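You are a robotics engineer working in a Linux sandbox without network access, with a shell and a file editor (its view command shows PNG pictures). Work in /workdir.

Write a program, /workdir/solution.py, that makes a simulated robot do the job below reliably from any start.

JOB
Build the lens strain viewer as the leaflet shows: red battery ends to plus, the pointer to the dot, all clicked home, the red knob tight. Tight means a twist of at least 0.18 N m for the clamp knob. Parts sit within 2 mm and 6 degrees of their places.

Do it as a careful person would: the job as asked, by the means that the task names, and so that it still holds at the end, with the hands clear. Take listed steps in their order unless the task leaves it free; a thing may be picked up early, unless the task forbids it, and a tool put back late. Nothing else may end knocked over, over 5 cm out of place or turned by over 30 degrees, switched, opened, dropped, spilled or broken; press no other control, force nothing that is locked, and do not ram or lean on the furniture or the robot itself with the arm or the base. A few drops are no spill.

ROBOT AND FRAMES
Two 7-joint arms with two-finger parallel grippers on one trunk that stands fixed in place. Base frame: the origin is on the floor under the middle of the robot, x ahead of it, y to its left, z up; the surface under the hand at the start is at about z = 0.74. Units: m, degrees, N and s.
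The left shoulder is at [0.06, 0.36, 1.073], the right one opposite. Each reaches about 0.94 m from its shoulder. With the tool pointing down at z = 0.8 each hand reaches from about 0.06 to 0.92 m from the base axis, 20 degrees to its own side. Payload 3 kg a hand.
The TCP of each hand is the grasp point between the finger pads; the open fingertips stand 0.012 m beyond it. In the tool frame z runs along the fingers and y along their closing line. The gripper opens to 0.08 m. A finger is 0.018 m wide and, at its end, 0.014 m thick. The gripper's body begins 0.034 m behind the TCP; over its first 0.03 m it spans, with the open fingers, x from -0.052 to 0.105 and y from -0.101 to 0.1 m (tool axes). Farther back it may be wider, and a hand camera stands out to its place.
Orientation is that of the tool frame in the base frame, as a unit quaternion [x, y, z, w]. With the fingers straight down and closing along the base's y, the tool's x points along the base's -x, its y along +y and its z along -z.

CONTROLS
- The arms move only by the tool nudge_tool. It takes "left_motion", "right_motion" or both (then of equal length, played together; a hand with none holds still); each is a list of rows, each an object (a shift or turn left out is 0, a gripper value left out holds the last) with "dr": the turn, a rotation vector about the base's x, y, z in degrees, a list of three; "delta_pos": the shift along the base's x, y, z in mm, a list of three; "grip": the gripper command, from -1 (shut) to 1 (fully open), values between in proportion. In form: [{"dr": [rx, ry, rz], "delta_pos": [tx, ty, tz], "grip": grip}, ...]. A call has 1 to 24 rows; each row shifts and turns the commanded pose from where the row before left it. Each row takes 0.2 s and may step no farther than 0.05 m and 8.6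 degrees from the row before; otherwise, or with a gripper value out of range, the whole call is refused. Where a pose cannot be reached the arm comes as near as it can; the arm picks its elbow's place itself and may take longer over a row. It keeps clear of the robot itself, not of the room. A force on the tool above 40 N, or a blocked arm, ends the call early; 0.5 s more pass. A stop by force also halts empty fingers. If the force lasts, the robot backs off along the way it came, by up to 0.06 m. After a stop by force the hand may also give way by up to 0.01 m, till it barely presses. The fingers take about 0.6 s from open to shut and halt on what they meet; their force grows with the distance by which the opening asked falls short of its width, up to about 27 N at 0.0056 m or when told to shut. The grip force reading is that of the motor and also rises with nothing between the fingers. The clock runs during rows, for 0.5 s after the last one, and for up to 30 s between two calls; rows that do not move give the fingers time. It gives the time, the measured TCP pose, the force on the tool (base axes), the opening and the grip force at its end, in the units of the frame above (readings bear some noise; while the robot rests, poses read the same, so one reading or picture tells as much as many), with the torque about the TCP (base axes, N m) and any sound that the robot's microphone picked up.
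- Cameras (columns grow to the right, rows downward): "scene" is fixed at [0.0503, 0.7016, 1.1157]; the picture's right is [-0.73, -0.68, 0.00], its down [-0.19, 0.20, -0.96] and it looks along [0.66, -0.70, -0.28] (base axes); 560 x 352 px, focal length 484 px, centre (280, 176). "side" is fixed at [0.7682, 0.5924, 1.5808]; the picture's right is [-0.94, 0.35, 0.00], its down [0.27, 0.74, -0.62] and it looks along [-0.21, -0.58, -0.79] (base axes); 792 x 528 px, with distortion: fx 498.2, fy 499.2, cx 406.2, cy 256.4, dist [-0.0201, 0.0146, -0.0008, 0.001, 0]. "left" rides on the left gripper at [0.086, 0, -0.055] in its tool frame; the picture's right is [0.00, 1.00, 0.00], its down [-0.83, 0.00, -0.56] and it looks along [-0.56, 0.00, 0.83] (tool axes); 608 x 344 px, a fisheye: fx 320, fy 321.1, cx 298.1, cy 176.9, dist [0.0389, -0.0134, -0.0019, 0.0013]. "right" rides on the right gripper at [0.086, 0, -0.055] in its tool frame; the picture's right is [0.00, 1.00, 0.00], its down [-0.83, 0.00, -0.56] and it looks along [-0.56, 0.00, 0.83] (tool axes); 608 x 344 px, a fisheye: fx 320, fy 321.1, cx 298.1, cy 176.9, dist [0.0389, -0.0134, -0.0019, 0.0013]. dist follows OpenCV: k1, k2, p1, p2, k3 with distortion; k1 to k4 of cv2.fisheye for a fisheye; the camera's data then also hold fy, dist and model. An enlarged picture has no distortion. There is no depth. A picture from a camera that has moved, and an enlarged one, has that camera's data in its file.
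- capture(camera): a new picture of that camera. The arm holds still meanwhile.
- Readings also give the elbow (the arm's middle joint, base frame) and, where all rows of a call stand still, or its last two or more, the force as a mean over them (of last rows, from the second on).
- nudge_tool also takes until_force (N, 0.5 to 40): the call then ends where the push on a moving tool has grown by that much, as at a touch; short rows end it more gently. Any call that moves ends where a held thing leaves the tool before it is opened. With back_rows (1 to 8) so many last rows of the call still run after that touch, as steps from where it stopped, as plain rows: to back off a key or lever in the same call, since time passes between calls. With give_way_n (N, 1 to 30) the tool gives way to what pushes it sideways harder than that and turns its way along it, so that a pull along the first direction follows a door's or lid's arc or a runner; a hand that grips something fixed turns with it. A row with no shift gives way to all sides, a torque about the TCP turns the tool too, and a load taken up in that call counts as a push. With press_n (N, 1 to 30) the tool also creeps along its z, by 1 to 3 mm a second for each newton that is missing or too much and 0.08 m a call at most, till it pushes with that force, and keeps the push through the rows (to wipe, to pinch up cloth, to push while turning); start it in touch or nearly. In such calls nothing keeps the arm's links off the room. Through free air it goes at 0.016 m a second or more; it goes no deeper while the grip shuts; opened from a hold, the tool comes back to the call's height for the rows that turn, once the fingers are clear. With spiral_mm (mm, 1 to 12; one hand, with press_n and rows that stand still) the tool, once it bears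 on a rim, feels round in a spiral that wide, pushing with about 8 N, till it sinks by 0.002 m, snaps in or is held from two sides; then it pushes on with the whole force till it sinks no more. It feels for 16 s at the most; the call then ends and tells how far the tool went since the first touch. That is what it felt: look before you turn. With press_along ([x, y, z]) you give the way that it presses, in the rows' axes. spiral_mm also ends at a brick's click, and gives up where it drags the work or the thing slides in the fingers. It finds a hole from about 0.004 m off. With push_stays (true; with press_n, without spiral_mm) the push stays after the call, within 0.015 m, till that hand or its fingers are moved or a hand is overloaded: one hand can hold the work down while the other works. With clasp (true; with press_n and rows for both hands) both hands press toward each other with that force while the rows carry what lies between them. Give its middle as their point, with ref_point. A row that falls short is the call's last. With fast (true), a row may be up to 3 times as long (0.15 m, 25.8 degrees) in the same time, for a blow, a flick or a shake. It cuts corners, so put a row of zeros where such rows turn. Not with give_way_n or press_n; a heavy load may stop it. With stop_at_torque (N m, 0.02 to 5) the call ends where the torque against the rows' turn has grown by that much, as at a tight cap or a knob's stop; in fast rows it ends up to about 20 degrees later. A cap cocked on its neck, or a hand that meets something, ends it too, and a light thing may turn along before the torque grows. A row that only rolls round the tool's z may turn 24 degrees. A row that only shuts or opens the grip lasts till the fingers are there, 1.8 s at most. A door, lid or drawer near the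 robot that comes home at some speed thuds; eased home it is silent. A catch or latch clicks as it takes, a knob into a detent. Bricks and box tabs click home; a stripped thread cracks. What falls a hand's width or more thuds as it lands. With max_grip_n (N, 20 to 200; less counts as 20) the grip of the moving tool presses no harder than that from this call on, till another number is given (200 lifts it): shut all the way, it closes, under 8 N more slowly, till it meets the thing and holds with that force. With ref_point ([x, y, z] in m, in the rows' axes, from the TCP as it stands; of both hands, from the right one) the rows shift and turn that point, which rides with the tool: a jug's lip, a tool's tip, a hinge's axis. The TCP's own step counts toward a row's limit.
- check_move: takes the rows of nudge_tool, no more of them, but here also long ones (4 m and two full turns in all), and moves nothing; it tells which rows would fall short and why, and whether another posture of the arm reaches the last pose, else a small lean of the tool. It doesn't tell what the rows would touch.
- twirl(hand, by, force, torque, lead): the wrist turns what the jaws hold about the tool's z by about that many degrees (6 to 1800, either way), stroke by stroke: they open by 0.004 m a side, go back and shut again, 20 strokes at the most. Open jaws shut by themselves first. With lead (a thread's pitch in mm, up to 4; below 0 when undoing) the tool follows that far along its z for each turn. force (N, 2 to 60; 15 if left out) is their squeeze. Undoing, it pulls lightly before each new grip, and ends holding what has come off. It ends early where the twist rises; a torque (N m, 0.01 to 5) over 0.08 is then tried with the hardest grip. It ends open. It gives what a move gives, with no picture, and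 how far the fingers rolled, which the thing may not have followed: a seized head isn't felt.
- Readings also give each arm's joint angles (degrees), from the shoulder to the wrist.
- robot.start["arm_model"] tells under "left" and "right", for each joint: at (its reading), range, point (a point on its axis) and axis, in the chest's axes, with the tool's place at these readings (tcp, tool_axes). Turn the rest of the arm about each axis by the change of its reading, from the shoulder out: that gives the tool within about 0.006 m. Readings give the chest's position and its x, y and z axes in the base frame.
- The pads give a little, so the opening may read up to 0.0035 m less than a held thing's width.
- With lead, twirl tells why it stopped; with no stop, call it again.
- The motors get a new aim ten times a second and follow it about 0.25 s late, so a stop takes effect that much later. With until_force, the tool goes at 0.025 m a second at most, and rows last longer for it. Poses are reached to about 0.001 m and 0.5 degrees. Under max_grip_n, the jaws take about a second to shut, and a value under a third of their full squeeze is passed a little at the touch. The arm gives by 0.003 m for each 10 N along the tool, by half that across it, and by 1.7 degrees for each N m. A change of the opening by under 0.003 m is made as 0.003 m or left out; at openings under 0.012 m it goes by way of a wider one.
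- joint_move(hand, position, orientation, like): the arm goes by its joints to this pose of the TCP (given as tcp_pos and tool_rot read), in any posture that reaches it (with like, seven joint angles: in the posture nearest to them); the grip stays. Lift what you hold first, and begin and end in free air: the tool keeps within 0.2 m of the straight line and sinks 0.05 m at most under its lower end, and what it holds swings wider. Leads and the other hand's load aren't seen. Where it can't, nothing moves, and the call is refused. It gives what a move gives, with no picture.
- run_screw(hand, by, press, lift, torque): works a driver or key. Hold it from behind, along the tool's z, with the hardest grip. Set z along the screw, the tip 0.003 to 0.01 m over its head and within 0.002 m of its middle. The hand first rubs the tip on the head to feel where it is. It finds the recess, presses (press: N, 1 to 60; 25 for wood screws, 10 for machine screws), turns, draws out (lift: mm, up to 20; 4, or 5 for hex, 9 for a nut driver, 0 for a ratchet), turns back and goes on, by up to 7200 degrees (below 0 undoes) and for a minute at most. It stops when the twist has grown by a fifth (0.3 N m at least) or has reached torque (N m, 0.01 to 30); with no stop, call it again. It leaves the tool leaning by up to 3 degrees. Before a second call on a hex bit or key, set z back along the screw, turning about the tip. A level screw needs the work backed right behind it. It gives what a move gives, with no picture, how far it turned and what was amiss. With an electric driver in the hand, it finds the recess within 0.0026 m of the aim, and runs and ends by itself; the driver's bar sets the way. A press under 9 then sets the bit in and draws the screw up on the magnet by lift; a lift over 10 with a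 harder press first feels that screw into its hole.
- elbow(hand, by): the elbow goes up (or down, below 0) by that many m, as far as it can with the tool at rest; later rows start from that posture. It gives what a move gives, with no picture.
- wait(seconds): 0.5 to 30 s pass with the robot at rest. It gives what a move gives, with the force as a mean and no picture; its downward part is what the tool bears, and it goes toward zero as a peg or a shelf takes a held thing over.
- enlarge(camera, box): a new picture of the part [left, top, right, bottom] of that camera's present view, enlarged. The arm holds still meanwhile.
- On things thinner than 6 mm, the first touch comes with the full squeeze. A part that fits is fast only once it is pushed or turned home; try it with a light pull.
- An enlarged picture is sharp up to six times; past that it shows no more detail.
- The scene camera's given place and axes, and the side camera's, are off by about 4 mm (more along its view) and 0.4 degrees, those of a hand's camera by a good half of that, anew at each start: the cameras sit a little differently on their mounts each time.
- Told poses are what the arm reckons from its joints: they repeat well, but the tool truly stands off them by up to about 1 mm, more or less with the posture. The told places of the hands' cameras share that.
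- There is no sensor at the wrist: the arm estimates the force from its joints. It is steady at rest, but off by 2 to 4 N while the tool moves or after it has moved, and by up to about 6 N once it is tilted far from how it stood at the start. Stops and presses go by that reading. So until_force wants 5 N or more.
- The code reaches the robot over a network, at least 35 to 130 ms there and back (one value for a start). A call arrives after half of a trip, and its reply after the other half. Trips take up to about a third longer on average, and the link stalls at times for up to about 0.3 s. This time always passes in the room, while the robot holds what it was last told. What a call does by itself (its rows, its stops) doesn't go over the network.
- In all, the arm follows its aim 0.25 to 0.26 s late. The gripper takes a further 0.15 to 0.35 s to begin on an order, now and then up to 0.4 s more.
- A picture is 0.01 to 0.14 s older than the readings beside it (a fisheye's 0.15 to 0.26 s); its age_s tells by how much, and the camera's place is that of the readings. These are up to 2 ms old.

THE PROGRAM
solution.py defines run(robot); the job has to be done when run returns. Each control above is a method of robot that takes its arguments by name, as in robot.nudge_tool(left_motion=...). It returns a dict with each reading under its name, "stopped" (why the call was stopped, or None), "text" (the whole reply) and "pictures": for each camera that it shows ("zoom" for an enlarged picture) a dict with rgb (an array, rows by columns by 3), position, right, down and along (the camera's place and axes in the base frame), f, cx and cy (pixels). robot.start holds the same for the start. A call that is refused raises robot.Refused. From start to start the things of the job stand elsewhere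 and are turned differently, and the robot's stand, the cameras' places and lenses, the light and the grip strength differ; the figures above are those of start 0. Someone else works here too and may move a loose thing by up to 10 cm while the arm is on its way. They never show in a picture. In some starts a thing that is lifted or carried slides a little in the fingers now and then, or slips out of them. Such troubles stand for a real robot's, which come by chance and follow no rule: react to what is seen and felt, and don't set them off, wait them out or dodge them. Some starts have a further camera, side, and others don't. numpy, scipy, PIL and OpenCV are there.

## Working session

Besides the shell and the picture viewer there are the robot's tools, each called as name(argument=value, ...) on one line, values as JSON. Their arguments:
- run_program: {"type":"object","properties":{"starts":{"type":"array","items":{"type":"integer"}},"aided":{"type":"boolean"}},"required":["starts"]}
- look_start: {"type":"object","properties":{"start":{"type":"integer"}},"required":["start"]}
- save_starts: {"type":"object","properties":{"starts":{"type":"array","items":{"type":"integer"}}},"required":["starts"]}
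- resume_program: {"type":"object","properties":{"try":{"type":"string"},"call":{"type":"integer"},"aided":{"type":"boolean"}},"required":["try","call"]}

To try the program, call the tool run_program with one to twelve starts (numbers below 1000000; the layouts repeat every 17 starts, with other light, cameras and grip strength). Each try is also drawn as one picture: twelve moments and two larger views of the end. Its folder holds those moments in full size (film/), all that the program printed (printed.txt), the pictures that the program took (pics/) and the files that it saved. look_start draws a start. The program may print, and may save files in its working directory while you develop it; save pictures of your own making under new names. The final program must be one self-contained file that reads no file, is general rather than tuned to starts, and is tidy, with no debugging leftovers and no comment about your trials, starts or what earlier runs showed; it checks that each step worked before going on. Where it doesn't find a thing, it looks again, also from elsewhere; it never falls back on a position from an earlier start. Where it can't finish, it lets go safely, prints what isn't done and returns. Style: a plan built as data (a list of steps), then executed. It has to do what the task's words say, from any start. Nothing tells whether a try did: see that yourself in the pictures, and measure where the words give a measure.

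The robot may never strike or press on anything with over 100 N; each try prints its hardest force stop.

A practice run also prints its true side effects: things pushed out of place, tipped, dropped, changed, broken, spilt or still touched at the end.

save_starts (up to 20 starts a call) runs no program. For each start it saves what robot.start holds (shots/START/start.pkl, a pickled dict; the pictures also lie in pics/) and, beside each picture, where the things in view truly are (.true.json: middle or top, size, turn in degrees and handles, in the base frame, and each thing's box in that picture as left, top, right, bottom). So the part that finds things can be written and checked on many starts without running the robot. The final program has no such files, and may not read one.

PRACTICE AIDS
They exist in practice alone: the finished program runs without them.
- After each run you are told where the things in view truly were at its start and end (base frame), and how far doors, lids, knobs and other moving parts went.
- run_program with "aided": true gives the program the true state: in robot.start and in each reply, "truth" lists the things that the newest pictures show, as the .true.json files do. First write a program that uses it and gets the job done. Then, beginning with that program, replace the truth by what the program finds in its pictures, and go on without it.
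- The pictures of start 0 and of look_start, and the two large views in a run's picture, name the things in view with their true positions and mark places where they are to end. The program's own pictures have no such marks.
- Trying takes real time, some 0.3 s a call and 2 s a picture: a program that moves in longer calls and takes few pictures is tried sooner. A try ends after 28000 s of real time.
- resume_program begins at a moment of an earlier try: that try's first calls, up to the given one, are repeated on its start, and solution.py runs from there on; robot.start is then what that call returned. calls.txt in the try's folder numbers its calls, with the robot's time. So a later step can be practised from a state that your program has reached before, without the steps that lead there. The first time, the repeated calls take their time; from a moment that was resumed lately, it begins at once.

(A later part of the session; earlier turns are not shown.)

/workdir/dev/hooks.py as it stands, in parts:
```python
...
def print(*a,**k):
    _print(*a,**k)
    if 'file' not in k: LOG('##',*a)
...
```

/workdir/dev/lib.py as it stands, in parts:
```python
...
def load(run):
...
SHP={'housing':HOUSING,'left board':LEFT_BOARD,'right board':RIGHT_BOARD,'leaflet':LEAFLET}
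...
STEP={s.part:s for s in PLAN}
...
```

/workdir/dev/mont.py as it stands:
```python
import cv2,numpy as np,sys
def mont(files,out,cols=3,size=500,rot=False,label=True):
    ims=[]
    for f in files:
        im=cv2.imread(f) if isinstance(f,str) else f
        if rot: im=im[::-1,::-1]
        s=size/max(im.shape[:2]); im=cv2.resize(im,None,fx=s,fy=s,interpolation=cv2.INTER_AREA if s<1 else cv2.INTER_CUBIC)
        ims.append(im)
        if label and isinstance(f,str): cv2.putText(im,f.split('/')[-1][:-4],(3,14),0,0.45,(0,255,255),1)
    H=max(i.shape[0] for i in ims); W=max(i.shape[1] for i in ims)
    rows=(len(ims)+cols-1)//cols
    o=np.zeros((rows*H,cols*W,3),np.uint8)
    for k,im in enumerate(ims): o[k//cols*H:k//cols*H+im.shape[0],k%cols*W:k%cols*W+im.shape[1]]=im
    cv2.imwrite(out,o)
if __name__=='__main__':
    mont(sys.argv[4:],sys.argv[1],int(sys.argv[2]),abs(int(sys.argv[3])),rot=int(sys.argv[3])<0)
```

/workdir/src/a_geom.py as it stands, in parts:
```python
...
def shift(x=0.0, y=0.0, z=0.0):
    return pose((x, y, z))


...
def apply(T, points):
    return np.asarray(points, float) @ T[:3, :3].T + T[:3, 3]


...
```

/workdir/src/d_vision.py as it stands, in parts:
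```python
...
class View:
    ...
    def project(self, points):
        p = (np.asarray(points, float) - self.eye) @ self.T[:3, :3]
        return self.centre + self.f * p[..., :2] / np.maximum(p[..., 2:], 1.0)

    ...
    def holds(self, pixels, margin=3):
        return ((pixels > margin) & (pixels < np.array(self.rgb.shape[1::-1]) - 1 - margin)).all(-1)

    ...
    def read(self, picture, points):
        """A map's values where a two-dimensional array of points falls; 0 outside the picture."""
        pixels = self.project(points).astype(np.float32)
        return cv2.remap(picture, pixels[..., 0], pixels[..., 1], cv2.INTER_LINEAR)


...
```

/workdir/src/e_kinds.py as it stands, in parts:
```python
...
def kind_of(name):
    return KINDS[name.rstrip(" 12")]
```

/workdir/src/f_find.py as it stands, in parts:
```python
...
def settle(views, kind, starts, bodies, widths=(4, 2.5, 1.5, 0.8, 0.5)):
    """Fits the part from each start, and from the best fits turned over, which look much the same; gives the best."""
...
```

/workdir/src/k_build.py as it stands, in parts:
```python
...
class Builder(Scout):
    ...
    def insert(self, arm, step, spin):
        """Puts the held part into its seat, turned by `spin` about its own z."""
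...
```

run_program(starts=[140,141,142,143,144,145], aided=true)

```text
start 140: the program ran to its end; ended at 1475 s after 911 calls; force stops 2, the hardest at 76 N; side effects: none; picture: runs/046_start140/film.png
truly, at the start (base frame, m): diffuser cup middle [0.491, -0.305, 0.766], turned 104.0 degrees; teal filter ring middle [0.474, -0.387, 0.757], turned 112.0 degrees; filter arm middle [0.626, 0.254, 0.771], turned -86.0 degrees; yellow filter ring middle [0.472, -0.21, 0.756], turned 108.0 degrees; eyepiece middle [0.649, -0.453, 0.766], turned 77.0 degrees; battery middle [0.518, 0.325, 0.759], turned -168.0 degrees; battery middle [0.516, 0.271, 0.759], turned -151.0 degrees; battery cover middle [0.513, 0.11, 0.761], turned -156.0 degrees; lamp module middle [0.61, -0.381, 0.763], turned 51.0 degrees; square column middle [0.63, 0.132, 0.821], turned -86.0 degrees; clamp knob middle [0.705, -0.256, 0.759], turned 59.0 degrees; dimmer knob middle [0.705, -0.186, 0.752], turned -3.0 degrees; left strain viewer parts board middle [0.554, 0.207, 0.755], turned -86.0 degrees; right strain viewer parts board middle [0.605, -0.333, 0.75], turned -91.0 degrees; viewer housing middle [0.629, -0.045, 0.764], turned -90.0 degrees
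truly, at the end (base frame, m): diffuser cup middle [0.66, -0.044, 0.792], turned 100.0 degrees; teal filter ring middle [0.66, -0.044, 0.804], turned 160.0 degrees; filter arm middle [0.66, -0.017, 0.87], turned -90.0 degrees; yellow filter ring middle [0.66, -0.045, 0.87], turned -2.0 degrees; eyepiece middle [0.66, -0.044, 0.886], turned 148.0 degrees; battery middle [0.592, -0.016, 0.767], turned -90.0 degrees; battery middle [0.592, -0.073, 0.766], turned -90.0 degrees; battery cover middle [0.592, -0.044, 0.783], turned 90.0 degrees; lamp module middle [0.66, -0.044, 0.79], turned 90.0 degrees; square column middle [0.66, 0.024, 0.829], turned 0.0 degrees; clamp knob middle [0.66, 0.023, 0.89], turned 64.0 degrees; dimmer knob middle [0.661, -0.11, 0.786], turned -91.0 degrees
battery 1: built in
battery 2: built in
cover: DROP TEST from 40
cover: built in
dimmer knob: DROP TEST from 25
dimmer knob: built in
lamp: DROP TEST from 40
lamp: pressed in fully, but no click was heard
lamp: it does not sit in its seat
lamp: built in
diffuser cup: built in
teal ring: built in
column: built in
filter arm: built in
clamp knob: built in
yellow ring: DROP TEST from 43
yellow ring: built in
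eyepiece: DROP TEST from 54
eyepiece: built in

start 141: the program ran to its end; ended at 1192 s after 678 calls; force stops 0; side effects: none; picture: runs/046_start141/film.png
truly, at the start (base frame, m): diffuser cup middle [0.638, -0.34, 0.766], turned 43.0 degrees; teal filter ring middle [0.482, -0.317, 0.758], turned 75.0 degrees; filter arm middle [0.602, 0.416, 0.771], turned -85.0 degrees; yellow filter ring middle [0.67, -0.214, 0.761], turned -155.0 degrees; eyepiece middle [0.535, -0.22, 0.766], turned 80.0 degrees; battery middle [0.509, 0.149, 0.747], turned 37.0 degrees; battery middle [0.362, 0.402, 0.747], turned -139.0 degrees; battery cover middle [0.529, 0.314, 0.761], turned -91.0 degrees; lamp module middle [0.527, -0.11, 0.763], turned -58.0 degrees; square column middle [0.608, 0.294, 0.821], turned -85.0 degrees; clamp knob middle [0.462, -0.155, 0.759], turned 92.0 degrees; dimmer knob middle [0.433, -0.112, 0.752], turned 83.0 degrees; right strain viewer parts board middle [0.568, -0.219, 0.75], turned -96.0 degrees; left strain viewer parts board middle [0.531, 0.368, 0.755], turned -85.0 degrees; viewer housing middle [0.579, 0.055, 0.764], turned -90.0 degrees; strain viewer leaflet middle [0.836, -0.067, 0.873], turned -95.0 degrees
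truly, at the end (base frame, m): diffuser cup middle [0.607, 0.059, 0.792], turned 45.0 degrees; teal filter ring middle [0.482, -0.317, 0.758], turned 75.0 degrees; filter arm middle [0.602, 0.416, 0.771], turned -85.0 degrees; yellow filter ring middle [0.67, -0.214, 0.761], turned -155.0 degrees; eyepiece middle [0.535, -0.22, 0.766], turned 80.0 degrees; battery middle [0.536, 0.079, 0.766], turned -83.0 degrees; battery middle [0.543, 0.023, 0.766], turned -83.0 degrees; battery cover middle [0.54, 0.051, 0.783], turned -83.0 degrees; lamp module middle [0.608, 0.059, 0.79], turned -83.0 degrees; square column middle [0.608, 0.294, 0.821], turned -85.0 degrees; clamp knob middle [0.463, -0.155, 0.759], turned 92.0 degrees; dimmer knob middle [0.617, -0.006, 0.786], turned -83.0 degrees
battery 1: DROP TEST from 53
battery 1: built in
battery 2: built in
cover: DROP TEST from 50
cover: built in
dimmer knob: built in
lamp: DROP TEST from 24
lamp: the housing did not stay in its place
lamp: built in
diffuser cup: DROP TEST from 52
diffuser cup: the diffuser cup is nowhere in sight
Not done: diffuser cup, teal ring, column, filter arm, clamp knob, yellow ring, eyepiece

start 142: the program ran to its end; ended at 1505 s after 861 calls; force stops 0; side effects: none; picture: runs/046_start142/film.png
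truly, at the start (base frame, m): diffuser cup middle [0.524, -0.209, 0.766], turned -120.0 degrees; teal filter ring middle [0.491, -0.329, 0.758], turned 85.0 degrees; filter arm middle [0.657, 0.412, 0.771], turned -83.0 degrees; yellow filter ring middle [0.713, -0.174, 0.757], turned -49.0 degrees; eyepiece middle [0.6, -0.32, 0.766], turned -87.0 degrees; battery middle [0.54, 0.376, 0.759], turned 134.0 degrees; battery middle [0.79, 0.368, 0.747], turned -48.0 degrees; battery cover middle [0.514, 0.236, 0.761], turned 172.0 degrees; lamp module middle [0.514, -0.122, 0.762], turned -93.0 degrees; square column middle [0.666, 0.29, 0.821], turned -83.0 degrees; clamp knob middle [0.64, -0.256, 0.759], turned -125.0 degrees; dimmer knob middle [0.59, -0.084, 0.752], turned -3.0 degrees; left strain viewer parts board middle [0.588, 0.361, 0.755], turned -83.0 degrees; right strain viewer parts board middle [0.575, -0.226, 0.75], turned -93.0 degrees; viewer housing middle [0.629, 0.055, 0.764], turned -90.0 degrees; strain viewer leaflet middle [0.919, 0.011, 0.873], turned -97.0 degrees
truly, at the end (base frame, m): diffuser cup middle [0.657, 0.057, 0.792], turned -113.0 degrees; teal filter ring middle [0.658, 0.057, 0.804], turned 86.0 degrees; filter arm middle [0.657, 0.083, 0.87], turned -90.0 degrees; yellow filter ring middle [0.656, 0.056, 0.87], turned 2.0 degrees; eyepiece middle [0.657, 0.056, 0.886], turned -88.0 degrees; battery middle [0.589, 0.084, 0.766], turned -89.0 degrees; battery middle [0.589, 0.027, 0.766], turned -90.0 degrees; battery cover middle [0.589, 0.056, 0.783], turned 91.0 degrees; lamp module middle [0.657, 0.056, 0.79], turned -90.0 degrees; square column middle [0.656, 0.124, 0.829], turned -90.0 degrees; clamp knob middle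 [0.656, 0.124, 0.89], turned -128.0 degrees; dimmer knob middle [0.66, -0.01, 0.786], turned -90.0 degrees
battery 1: built in
battery 2: DROP TEST from 54
battery 2: built in
cover: built in
dimmer knob: it is no longer where it was
dimmer knob: built in
lamp: DROP TEST from 23
lamp: built in
diffuser cup: built in
teal ring: built in
column: built in
filter arm: DROP TEST from 71
filter arm: built in
clamp knob: DROP TEST from 54
clamp knob: built in
yellow ring: DROP TEST from 37
yellow ring: built in
eyepiece: built in

start 143: the program ran to its end; ended at 1279 s after 765 calls; force stops 0; side effects: none; picture: runs/046_start143/film.png
truly, at the start (base frame, m): diffuser cup middle [0.492, -0.413, 0.761], turned -90.0 degrees; teal filter ring middle [0.581, -0.393, 0.758], turned 117.0 degrees; filter arm middle [0.615, 0.323, 0.771], turned -95.0 degrees; yellow filter ring middle [0.567, -0.309, 0.761], turned 123.0 degrees; eyepiece middle [0.662, -0.388, 0.766], turned 97.0 degrees; battery middle [0.442, 0.17, 0.759], turned 34.0 degrees; battery middle [0.69, 0.249, 0.747], turned -98.0 degrees; battery cover middle [0.521, 0.297, 0.761], turned 110.0 degrees; lamp module middle [0.41, -0.154, 0.751], turned 137.0 degrees; square column middle [0.6, 0.202, 0.821], turned -95.0 degrees; clamp knob middle [0.528, -0.215, 0.759], turned -147.0 degrees; dimmer knob middle [0.677, -0.259, 0.76], turned 134.0 degrees; left strain viewer parts board middle [0.537, 0.287, 0.755], turned -95.0 degrees; right strain viewer parts board middle [0.57, -0.27, 0.75], turned -88.0 degrees; viewer housing middle [0.579, 0.005, 0.764], turned -90.0 degrees; strain viewer leaflet middle [0.885, 0.078, 0.873], turned -97.0 degrees
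truly, at the end (base frame, m): diffuser cup middle [0.61, 0.005, 0.792], turned -138.0 degrees; teal filter ring middle [0.61, 0.005, 0.804], turned 116.0 degrees; filter arm middle [0.609, 0.033, 0.87], turned -90.0 degrees; yellow filter ring middle [0.609, 0.005, 0.87], turned 98.0 degrees; eyepiece middle [0.608, 0.005, 0.886], turned 96.0 degrees; battery middle [0.541, -0.024, 0.766], turned -90.0 degrees; battery middle [0.541, 0.034, 0.767], turned -90.0 degrees; battery cover middle [0.541, 0.005, 0.783], turned 90.0 degrees; lamp module middle [0.609, 0.006, 0.79], turned 90.0 degrees; square column middle [0.609, 0.073, 0.829], turned 180.0 degrees; clamp knob middle [0.609, 0.073, 0.89], turned -132.0 degrees; dimmer knob middle [0.611, -0.061, 0.786], turned -90.0 degrees
battery 1: built in
battery 2: built in
cover: DROP TEST from 40
cover: built in
dimmer knob: built in
lamp: DROP TEST from 52
lamp: built in
diffuser cup: built in
teal ring: DROP TEST from 26
teal ring: built in
column: built in
filter arm: DROP TEST from 56
filter arm: built in
clamp knob: built in
yellow ring: it does not come free
yellow ring: built in
eyepiece: built in

start 144: the program ran to its end; ended at 987 s after 577 calls; force stops 0; side effects: none; picture: runs/046_start144/film.png
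truly, at the start (base frame, m): diffuser cup middle [0.5, -0.227, 0.766], turned -151.0 degrees; teal filter ring middle [0.678, -0.386, 0.758], turned 148.0 degrees; filter arm middle [0.653, 0.304, 0.771], turned -90.0 degrees; yellow filter ring middle [0.496, -0.341, 0.761], turned 0.0 degrees; eyepiece middle [0.594, -0.37, 0.766], turned 168.0 degrees; battery middle [0.517, 0.164, 0.759], turned -41.0 degrees; battery middle [0.596, 0.18, 0.759], turned -66.0 degrees; battery cover middle [0.563, 0.311, 0.761], turned -90.0 degrees; lamp module middle [0.772, -0.209, 0.751], turned -159.0 degrees; square column middle [0.649, 0.182, 0.821], turned -90.0 degrees; clamp knob middle [0.602, -0.265, 0.759], turned -118.0 degrees; dimmer knob middle [0.668, -0.253, 0.76], turned -24.0 degrees; right strain viewer parts board middle [0.595, -0.279, 0.75], turned -93.0 degrees; left strain viewer parts board middle [0.579, 0.261, 0.755], turned -90.0 degrees; viewer housing middle [0.629, 0.005, 0.764], turned -90.0 degrees; strain viewer leaflet middle [0.91, -0.06, 0.873], turned -100.0 degrees
truly, at the end (base frame, m): diffuser cup middle [0.658, 0.006, 0.792], turned -143.0 degrees; teal filter ring middle [0.678, -0.386, 0.758], turned 148.0 degrees; filter arm middle [0.653, 0.304, 0.771], turned -90.0 degrees; yellow filter ring middle [0.496, -0.341, 0.761], turned 0.0 degrees; eyepiece middle [0.594, -0.37, 0.766], turned 168.0 degrees; battery middle [0.59, -0.023, 0.767], turned -89.0 degrees; battery middle [0.59, 0.034, 0.767], turned -90.0 degrees; battery cover middle [0.59, 0.006, 0.783], turned -90.0 degrees; lamp module middle [0.658, 0.006, 0.79], turned -90.0 degrees; square column middle [0.649, 0.182, 0.821], turned -90.0 degrees; clamp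 knob middle [0.602, -0.265, 0.759], turned -118.0 degrees; dimmer knob middle [0.66, -0.06, 0.786], turned -90.0 degrees
battery 1: built in
battery 2: DROP TEST from 64
battery 2: built in
cover: built in
dimmer knob: built in
lamp: DROP TEST from 32
lamp: built in
diffuser cup: DROP TEST from 50
diffuser cup: the diffuser cup is nowhere in sight
Not done: diffuser cup, teal ring, column, filter arm, clamp knob, yellow ring, eyepiece

start 145: the program ran to its end; ended at 1440 s after 868 calls; force stops 0; side effects: none; picture: runs/046_start145/film.png
truly, at the start (base frame, m): diffuser cup middle [0.436, -0.214, 0.766], turned -91.0 degrees; teal filter ring middle [0.454, -0.339, 0.758], turned -135.0 degrees; filter arm middle [0.617, 0.314, 0.771], turned -92.0 degrees; yellow filter ring middle [0.55, -0.387, 0.758], turned -177.0 degrees; eyepiece middle [0.576, -0.187, 0.766], turned -7.0 degrees; battery middle [0.421, 0.364, 0.759], turned 147.0 degrees; battery middle [0.516, 0.182, 0.759], turned -178.0 degrees; battery cover middle [0.526, 0.273, 0.761], turned -101.0 degrees; lamp module middle [0.654, -0.35, 0.763], turned 135.0 degrees; square column middle [0.608, 0.192, 0.821], turned -92.0 degrees; clamp knob middle [0.502, -0.193, 0.759], turned 171.0 degrees; dimmer knob middle [0.651, -0.213, 0.76], turned -105.0 degrees; right strain viewer parts board middle [0.55, -0.254, 0.75], turned -91.0 degrees; viewer housing middle [0.579, 0.005, 0.764], turned -90.0 degrees; left strain viewer parts board middle [0.541, 0.274, 0.755], turned -92.0 degrees; strain viewer leaflet middle [0.882, -0.069, 0.873], turned -106.0 degrees
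truly, at the end (base frame, m): diffuser cup middle [0.609, 0.005, 0.792], turned -89.0 degrees; teal filter ring middle [0.609, 0.004, 0.804], turned -149.0 degrees; filter arm middle [0.609, 0.032, 0.87], turned -89.0 degrees; yellow filter ring middle [0.609, 0.005, 0.87], turned -165.0 degrees; eyepiece middle [0.61, 0.005, 0.886], turned -7.0 degrees; battery middle [0.541, -0.025, 0.767], turned -90.0 degrees; battery middle [0.541, 0.033, 0.766], turned -89.0 degrees; battery cover middle [0.541, 0.004, 0.783], turned -90.0 degrees; lamp module middle [0.609, 0.004, 0.79], turned 91.0 degrees; square column middle [0.608, 0.072, 0.829], turned -89.0 degrees; clamp knob middle [0.608, 0.072, 0.89], turned -158.0 degrees; dimmer knob middle [0.612, -0.061, 0.786], turned -91.0 degrees
battery 1: built in
battery 2: DROP TEST from 36
battery 2: built in
cover: DROP TEST from 27
cover: built in
dimmer knob: DROP TEST from 58
dimmer knob: built in
lamp: DROP TEST from 56
lamp: built in
diffuser cup: built in
teal ring: built in
column: DROP TEST from 62
column: the fingers did not close on it as planned
column: built in
filter arm: the left arm was stopped: stopped in row 3 (left hand): the held thing left the tool; the commanded pose is now the measured one
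filter arm: DROP TEST from 50
filter arm: built in
clamp knob: built in
yellow ring: the right arm was stopped: stopped (right hand): the held thing left the tool; the commanded pose is now the measured one
yellow ring: built in
eyepiece: built in
```

```bash
cd /workdir; grep -n -B7 -A4 "passed its limit" runs/046_start140/log.txt | cut -c1-210; echo; grep -A16 "diffuser cup: DROP" runs/046_start144/log.txt | cut -c1-200
```

```text
54-[180 282] ## cover: DROP TEST from 40
55-[181 284] ===== cover real 598
56-[190 294]   spot cover [ 20.  47.  74. 101.] #34.. 2s rating 1.75 at [592. -44. 784.] tilt 1 yaw 90 | err [-0.1 -0.3 -0.5] true tilt 0 yaw 90
57-[196 303]   inspect cover #37,38 1s at [592. -45. 784.] tilt 1 yaw 90 | err [ 0.1 -0.7 -1.3] true tilt 0 yaw 90
58-[196 303]   choose Building right 0s price 4 play 18 tilt 1>0 goal [592. -44. 775.] tilt 0
59-[203 314]     fit pick #39 1.00 [-0.   1.3  0.1 -0.6 -0.6 -0.1]
60-[203 314]     fit pick #39,37,38 0.86 [ 0.   0.   0.1 -0.  -0.2 -0.1]
61:[210 321]     ! nudge_tool ['stopped in row 1 (right hand): the force on the tool passed its limit at 40 N (the readings are from after the stop); the commanded pose is now the measured one']
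62-[213 325]   picked gap 7.1/8.0
63-[216 327]     fit fit_housing #40 0.69 [-0.2  0.1 -0.   0.   0.  -0.1]
64-[219 331]     fit sight_load #41 0.78 [ 0.1  1.2 -0.3 -0.6 -0.2  0.1]
65-[220 331]     fit sight_support #42 0.69 [ 0.  -0.  -0.2 -0.   0.  -0.1]
--
125-[435 626]     fit sight_support #78 0.87 [ 0.1 -0.  -0.1  0.   0.   0. ]
126-[442 636]   lower False height 7.4 off [-0.7  0.3] [-0.6  0.7 -0.2]
127-[444 638]     fit sight_support #79 0.87 [ 0.  -0.1 -0.2  0.   0.  -0. ]
128-[447 639]     fit sight_load #80 1.00 [ 0.2  0.2 -0.2 -1.8  2.  -0. ]
129-[448 639]     fit sight_support #81 0.88 [ 0.1 -0.  -0.1  0.   0.  -0. ]
130-[453 665]     ! nudge_tool ['the right tool went since the first touch: [0.0014, 0.0017, -0.0015]']
131-[453 665]   lower True height 5.7 off [0.9 1.9] [-5.7  4.3  5.6]
132:[463 678]     ! nudge_tool ['stopped in row 4 (right hand): the force on the tool passed its limit at 76 N (the readings are from after the stop); the commanded pose is now the measured one']
133-[471 689]   push False steps 16 moved [-1.7 -0.9 -7.2] max [-8.5 -4.5 29.5]
134-[472 689]     fit sight_load #82 0.44 [ 3.   3.   3.  -7.6  7.5 -0. ]
135-[491 719]   push False steps 12 moved [ 0.2 -0.6 -0.3] max [ 3.9  1.5 32.1]
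136-[492 721] ## lamp: pressed in fully, but no click was heard

[486 759] ## diffuser cup: DROP TEST from 50
[487 761] ===== diffuser cup real 987
[496 772]   spot diffuser cup [ 20.  47.  74. 101.] #81.. 22s rating 0.95 MISSING
[508 812]     fit fit_housing #85,86 0.82 [-0.4 -0.2  0.  -0.  -0.   0. ]
[528 847]     fit fit_housing #91,92 0.76 [-0.6  0.5  0.   0.  -0.  -0.2]
[537 862]   spot column [20] #84.. 3s rating 1.45 at [650. 182. 821.] tilt 0 yaw 1 | err [ 1.4 -0.2 -0.1] true tilt 0 yaw -90
[537 862]   spot filter arm [20] #84.. 4s rating 1.57 at [654. 304. 770.] tilt 0 yaw -90 | err [ 1.1 -0.3 -1.1] true tilt 0 yaw -90
[537 862]   spot eyepiece [20] #84.. 22s rating 1.58 at [ 595. -370.  763.] tilt 1 yaw 1 | err [ 0.6 -0.3 -2.6] true tilt 0 yaw 168
[537 862]   spot teal ring [20] #84.. 3s rating 1.64 at [ 679. -386.  758.] tilt 1 yaw 0 | err [ 0.9 -0.4  0.1] true tilt 0 yaw 148
[537 862]   spot yellow ring [20] #84.. 2s rating 1.62 at [ 497. -341.  761.] tilt 2 yaw -0 | err [ 1.   0.1 -0. ] true tilt 0 yaw 0
[537 862]   spot diffuser cup [20] #84.. 17s rating 1.29 at [ 689. -586.  767.] tilt 51 yaw -85 | err [  31.2 -591.7  -25. ] true tilt 0 yaw -143
[537 862]   spot clamp knob [20] #84.. 8s rating 1.46 at [ 603. -264.  758.] tilt 8 yaw -154 | err [ 1.2  0.8 -1.4] true tilt 0 yaw -118
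[537 862]   spot diffuser cup [48, 75, 102, 130] #84.. 59s rating 1.29 at [ 689. -586.  767.] tilt 51 yaw -85 | err [  31.2 -591.7  -25. ] true tilt 0 yaw -143
[537 862]   inspect diffuser cup None 0s MISSING
[548 909]     fit fit_housing #97,98 0.81 [-0.4 -0.3 -0.  -0.  -0.   0.1]
[565 933]     fit fit_housing #102,103 0.78 [-0.3  0.3  0.   0.  -0.  -0.2]
[571 944]   spot column [20] #96.. 3s rating 1.45 at [650. 182. 821.] tilt 0 yaw 1 | err [ 1.3 -0.1  0.1] true tilt 0 yaw -90
```

```bash
cd /workdir && grep -A42 "lamp: DROP" runs/046_start141/log.txt | cut -c1-200; echo; grep -A34 "lamp: DROP" runs/046_start140/log.txt | cut -c1-200
```

```text
[391 641] ## lamp: DROP TEST from 24
[392 643] ===== lamp real 887
[401 654]   spot lamp [20. 47. 74.] #70.. 2s rating 1.70 at [609.  55. 796.] tilt 1 yaw 0 | err [ 0.1  0.5 -0.8] true tilt 2 yaw -90
[407 662]   inspect lamp #73,74 3s at [609.  55. 797.] tilt 2 yaw 152 | err [ 0.4  0.5 -0.4] true tilt 2 yaw -90
[407 662]   choose Building right 1s price 2 play 18 tilt 2>0 goal [610.  55. 785.] tilt 0
[412 673]     fit pick #75 1.00 [-0.  -0.2 -0.2  0.3 -0.5  0. ]
[412 673]     fit pick #75,73,74 1.00 [-0.1 -0.1  0.   0.1 -0.2  0. ]
[421 684]   picked gap 24.4/26.0
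[424 686]     fit fit_housing #76 0.96 [ 0.2  0.1  0.   0.  -0.  -0. ]
[427 690]     fit sight_load #77 1.00 [ 0.1 -0.2 -0.8  0.5 -0.4  0. ]
[428 690]     fit sight_support #78 0.90 [-0.2 -0.1  0.1  0.  -0.   0. ]
[430 697]   lower False height 7.1 off [0.4 0.5] [0.1 0.4 0.7]
[432 698]     fit sight_support #79 0.88 [ 0.2 -0.  -0.2  0.  -0.   0. ]
[435 700]     fit sight_load #80 1.00 [ 0.1  0.  -0.   0.1 -0.1  0. ]
[436 700]     fit sight_support #81 0.88 [ 0.2  0.   0.1  0.  -0.  -0. ]
[441 726]     ! nudge_tool ['the right tool went since the first touch: [0.0022, 0.0001, -0.0005]']
[441 726]   lower False height 6.8 off [2.6 0.7] [-3.   3.4  7.6]
[443 728]     fit sight_support #82 0.90 [-0.6  0.1 -0.1  0.   0.   0.2]
[446 730]     fit sight_load #83 1.00 [-0.1 -0.   0.5  0.8 -0.8  0. ]
[447 730]     fit sight_support #84 0.87 [ 0.1 -0.   0.   0.  -0.   0. ]
[455 758]     ! nudge_tool ['the right tool went since the first touch: [0.001, -0.0015, -0.0004]']
[455 758]   lower False height 6.8 off [ 2.1 -0.7] [1.  3.  6.2]
[457 760]     fit sight_support #85 0.84 [-1.5 -0.4 -0.2 -0.   0.   0.5]
[460 762]     fit sight_load #86 1.00 [ 0.1  0.   0.3 -0.4  0.4  0. ]
[461 762]     fit sight_support #87 0.87 [ 0.1  0.2  0.4  0.  -0.   0. ]
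[469 790]     ! nudge_tool ['the right tool went since the first touch: [-0.0015, 0.0012, -0.0002]']
[469 790]   lower False height 6.9 off [-0.5  1.5] [-0.9 -2.6  6.8]
[471 791]     fit sight_support #88 0.92 [ 2.4  0.4 -0.3  0.   0.   0.7]
[474 793]     fit sight_load #89 1.00 [-0.1 -0.1  0.3 -1.   0.9  0. ]
[475 793]     fit sight_support #90 0.89 [ 0.1  0.1  0.3  0.  -0.   0. ]
[483 822]     ! nudge_tool ['the right tool went since the first touch: [-0.0034, 0.002, -0.0001]']
[483 822]   lower False height 7.2 off [-3.1  2.4] [ 3.7 -0.1  7.5]
[485 824]     fit sight_support #91 0.85 [ 0.1  4.  -0.4 -0.   0.   0.7]
[488 826]     fit sight_load #92 1.00 [-0.  -0.1  0.1 -0.6  0.5  0. ]
[489 826]     fit sight_support #93 0.85 [ 0.3  0.   0.5  0.  -0.  -0. ]
[497 849]     ! nudge_tool ['the right tool went since the first touch: [0.0002, 0.0, -0.0004]', 'stopped in row 4 (right hand): it sank and bears again, or is held from two sides; the commanded pose 
[497 849]   lower True height 6.6 off [-0.2  0.7] [3.8 2.8 0.4]
[509 866]   push False steps 11 moved [-0.3 -0.4 -1.4] max [ 3.9  3.5 33.2]
[510 866]     fit sight_load #94 1.00 [-0.1 -0.   0.1 -0.5  1.1 -0. ]
[512 872]     fit sight_support #95 0.30 [-0.7 -0.1 -0.   0.  -0.  -0.3]
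[516 878] ## lamp: the housing did not stay in its place
[517 880] ===== lamp real 1220
[527 894]   inspect lamp #96,97 3s at [609.  61. 795.] tilt 5 yaw -171 | err [ 0.7  1.4 -1. ] true tilt 6 yaw -83

[390 565] ## lamp: DROP TEST from 40
[391 567] ===== lamp real 859
[404 586]   spot lamp [ 20.  47.  74. 101.] #70.. 2s rating 1.57 at [659. -44. 796.] tilt 1 yaw 67 | err [-0.1 -0.  -1. ] true tilt 1 yaw 90
[411 595]   inspect lamp #73,74 3s at [659. -44. 797.] tilt 1 yaw 160 | err [-0.  -0.2 -0.4] true tilt 1 yaw 90
[411 595]   choose Building right 0s price 1 play 18 tilt 1>0 goal [659. -44. 786.] tilt 0
[419 609]     fit pick #75 1.00 [ 0.5 -0.1 -0.4  0.   0.1  0. ]
[419 609]     fit pick #75,73,74 0.99 [ 0.2 -0.1 -0.1 -0.5 -0.1 -0. ]
[428 621]   picked gap 24.8/26.0
[431 623]     fit fit_housing #76 0.93 [ 0.1 -0.  -0.   0.   0.  -0. ]
[434 626]     fit sight_load #77 1.00 [ 0.2  0.2 -1.   0.1 -0.   0. ]
[435 626]     fit sight_support #78 0.87 [ 0.1 -0.  -0.1  0.   0.   0. ]
[442 636]   lower False height 7.4 off [-0.7  0.3] [-0.6  0.7 -0.2]
[444 638]     fit sight_support #79 0.87 [ 0.  -0.1 -0.2  0.   0.  -0. ]
[447 639]     fit sight_load #80 1.00 [ 0.2  0.2 -0.2 -1.8  2.  -0. ]
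[448 639]     fit sight_support #81 0.88 [ 0.1 -0.  -0.1  0.   0.  -0. ]
[453 665]     ! nudge_tool ['the right tool went since the first touch: [0.0014, 0.0017, -0.0015]']
[453 665]   lower True height 5.7 off [0.9 1.9] [-5.7  4.3  5.6]
[463 678]     ! nudge_tool ['stopped in row 4 (right hand): the force on the tool passed its limit at 76 N (the readings are from after the stop); the commanded pose is now the measured one']
[471 689]   push False steps 16 moved [-1.7 -0.9 -7.2] max [-8.5 -4.5 29.5]
[472 689]     fit sight_load #82 0.44 [ 3.   3.   3.  -7.6  7.5 -0. ]
[491 719]   push False steps 12 moved [ 0.2 -0.6 -0.3] max [ 3.9  1.5 32.1]
[492 721] ## lamp: pressed in fully, but no click was heard
[501 730]     fit fit_housing #83,84,85 0.83 [ 0.4 -0.   0.   0.  -0.   0.2]
[501 730]     fit sits #83,84,85 0.64 [ -2.   -0.7   7.5   0.7 -15.9   0.1]
[501 730] ## lamp: it does not sit in its seat
[502 733] ===== lamp real 1040
[513 748]   inspect lamp #86,87 7s at [658. -45. 796.] tilt 8 yaw 12 | err [-0.4  0.2 -0.8] true tilt 7 yaw 103
[513 748]   choose Building right 0s price 2 play 18 tilt 8>0 goal [660. -45. 785.] tilt 0
[521 767]     fit pick #88 1.00 [ 0.5  0.3 -0.2 -0.3 -0.2 -0. ]
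[521 767]     fit pick #88,86,87 0.99 [ 0.3  0.   0.  -0.1  0.2  0. ]
[530 777]   picked gap 24.8/26.0
[533 779]     fit fit_housing #89 0.84 [-0.1 -0.   0.  -0.  -0.   0. ]
[536 783]     fit sight_load #90 1.00 [ 0.1  0.  -0.8  0.2 -0.3 -0. ]
[537 783]     fit sight_support #91 0.88 [ 0.1  0.1  0.2  0.  -0.  -0.1]
[539 790]   lower True height 5.7 off [0.2 0.7] [ 0.   1.8 -0.1]
```

```bash
cd /workdir && grep -B6 -A9 "does not come free" runs/046_start143/log.txt | cut -c1-200; echo; grep -A16 "column: DROP" runs/046_start145/log.txt | cut -c1-200; echo; grep -h "inspect lamp" runs/03[5-9]_*/log.txt runs/04[2-6]*/log.txt | grep "true tilt 0 " | awk '{for(i=1;i<=NF;i++) if($i=="tilt"){print $(i+1); break}}' | sort -n | uniq -c | tr '\n' ';'
```

```text
[667 1148] ===== yellow ring real 1402
[673 1156]   inspect yellow ring #122,123 1s at [ 567. -308.  761.] tilt 1 yaw 1 | err [-0.1  0.6 -0. ] true tilt 0 yaw 123
[673 1156]   choose Building right 0s price 1 play 18 tilt 1>0 goal [609.   5. 860.] tilt 0
[677 1163]     fit pick #124 1.00 [ 0.5  0.4 -1.1  0.4  1.2 -0. ]
[677 1163]     fit pick #124,122,123 0.87 [-0.1  0.2 -0.4 -0.3  1.3 -0. ]
[686 1174]     ! nudge_tool ['stopped in row 7 (right hand): the held thing left the tool; the commanded pose is now the measured one']
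[689 1178] ## yellow ring: it does not come free
[690 1180] ===== yellow ring real 1423
[696 1186]   inspect yellow ring #125,126 4s at [ 568. -309.  761.] tilt 2 yaw -63 | err [0.5 0.  0. ] true tilt 0 yaw 125
[696 1186]   choose Building right 0s price 2 play 18 tilt 2>0 goal [609.   5. 860.] tilt 0
[700 1196]     fit pick #127 1.00 [-0.4  0.6 -0.8  1.4  0.5 -0. ]
[700 1196]     fit pick #127,125,126 0.94 [-0.3  0.3 -0.4  0.9 -0.3  0. ]
[707 1206]   picked gap 51.0/52.0
[711 1210]     fit fit_housing #128 0.99 [ 0.3 -0.1 -0.  -0.  -0.   0.3]
[714 1213]     fit sight_load #129 0.99 [-0.1 -0.1  0.9  0.2  0.1  0. ]
[715 1213]     fit sight_support #130 0.70 [ 0.3  0.6 -0.  -0.  -0.   0.1]

[543 796] ## column: DROP TEST from 62
[544 798] ===== column real 1235
[553 808]   spot column [ 20.  47.  74. 101. 128. 155. 182. 209.] #97.. 6s rating 1.69 at [576. 148. 771.] tilt 104 yaw -64 | err [ 0.5 -0.4  0.6] true tilt 103 yaw -64
[559 821]   inspect column #100,101 2s at [576. 148. 770.] tilt 104 yaw -60 | err [ 0.  -0.5  0.3] true tilt 103 yaw -64
[559 821]   choose Moving left 1s price 5 play 18 tilt 2>12 goal [797. 247. 752.] tilt 90
[563 827]     fit pick #102 0.90 [-0.4  0.6  0.3 -0.6  0.7 -0.2]
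[563 827]     fit pick #102,100,101 0.85 [-0.1  0.1 -0.1 -0.2  0.  -0. ]
[567 834] ## column: the fingers did not close on it as planned
[568 836] ===== column real 1271
[575 843]   inspect column #103,104 1s at [576. 147. 770.] tilt 104 yaw -58 | err [0.3 0.4 0.3] true tilt 104 yaw -64
[575 843]   choose Moving left 1s price 19 play 18 tilt 2>12 goal [797. 247. 752.] tilt 90
[579 851]     fit pick #105 0.90 [ 0.1 -0.1 -0.1  0.2  1.5 -0.5]
[579 851]     fit pick #105,103,104 0.85 [ 0.  -0.1  0.  -0.3  1.  -0.3]
[588 862]   picked gap 15.5/16.0
[593 867]     fit sight_load #106 0.83 [-0.   0.1 -0.2 -0.   0.1 -0.2]
[606 887]   inspect column #107,108 1s at [729. 248. 751.] tilt 87 yaw 148 | err [0.7 0.5 0.2] true tilt 87 yaw -180
[606 887]   choose Building left 0s price 76 play 18 tilt 39>48 goal [609.  72. 762.] tilt 0

      5 0;      9 1;
```

```bash
cd /workdir && cat > /tmp/s.py <<'EOF'
import sys,re; sys.path.insert(0,'/workdir/dev')
from lib import *
NM={'battery':'battery','cover':'battery cover','dimmer knob':'dimmer knob','lamp':'lamp module','diffuser cup':'diffuser cup','teal ring':'teal filter ring','column':'square column','filter arm':'filter arm','clamp knob':'clamp knob','yellow ring':'yellow filter ring','eyepiece':'eyepiece'}
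for d in sorted(glob.glob('/workdir/runs/046*'))+sorted(glob.glob('/workdir/runs/039*')):
    t=open(d+'/log.txt').read(); V=load(d); seen=set()
    for m in re.finditer(r'spot ([a-z 12]+) \[ ?20\. [^\]]*\] #(\d+)',t):
        name,k=m.group(1),int(m.group(2)); vs=V[k:k+3]; th=vs[0].things; kind=kind_of(name); st=STEP[name]
        if st.on not in th: continue
        seat=th[st.on]@st.seat; bodies=[(SHP.get(n) or kind_of(n).shape,P) for n,P in th.items() if n!=name]; c=apply(seat,kind.shape.middle)
        vs=[v for v in vs if v.holds(v.project(c),20)]
        if len(vs)<2: continue
        tr=[np.linalg.norm(np.array(x['centre'])*1000-c) for v in vs for x in v.truth if x['name']==NM[kind.name]]
        mt=settle(vs,kind,[seat,shift(z=6)@seat],bodies)
        print(d[-12:],'%-13s'%name,'true dist %4.0f'%min(tr,default=999),'share %.2f surplus %5.0f moved %.0f'%(mt.share,mt.surplus,np.linalg.norm(apply(mt.T,kind.shape.middle)-c)),flush=True)
EOF
python /tmp/s.py
```

```text
046_start140 cover         true dist    2 share 0.78 surplus   758 moved 1
046_start140 dimmer knob   true dist    2 share 0.88 surplus   240 moved 1
046_start140 lamp          true dist    4 share 0.83 surplus   291 moved 7
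046_start140 yellow ring   true dist    1 share 0.92 surplus   318 moved 0
046_start140 eyepiece      true dist    4 share 0.50 surplus    -3 moved 1
046_start141 battery 1     true dist    6 share 0.71 surplus   216 moved 5
046_start141 cover         true dist    2 share 0.79 surplus   790 moved 1
046_start141 lamp          true dist    4 share 0.93 surplus   380 moved 7
046_start141 diffuser cup  true dist    1 share 0.84 surplus   401 moved 1
046_start142 battery 2     true dist    7 share 0.73 surplus   233 moved 5
046_start142 lamp          true dist    4 share 0.87 surplus   325 moved 7
046_start142 filter arm    true dist    8 share 0.29 surplus  -521 moved 4
046_start142 clamp knob    true dist   10 share 0.90 surplus   346 moved 9
046_start142 yellow ring   true dist    1 share 0.81 surplus   417 moved 1
046_start143 cover         true dist    2 share 0.88 surplus  1007 moved 0
046_start143 lamp          true dist    4 share 0.88 surplus   332 moved 7
046_start143 teal ring     true dist    1 share 0.83 surplus   672 moved 1
046_start143 filter arm    true dist   13 share 0.23 surplus  -643 moved 7
046_start144 battery 2     true dist    6 share 0.70 surplus   212 moved 5
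046_start144 lamp          true dist    4 share 0.80 surplus   261 moved 7
046_start144 diffuser cup  true dist    1 share 0.83 surplus   392 moved 0
046_start145 cover         true dist    2 share 0.88 surplus  1024 moved 1
046_start145 dimmer knob   true dist    2 share 0.71 surplus   130 moved 1
046_start145 lamp          true dist    4 share 0.92 surplus   369 moved 7
046_start145 column        true dist  101 share 0.00 surplus  -212 moved 119
046_start145 filter arm    true dist    8 share 0.29 surplus  -540 moved 15
```

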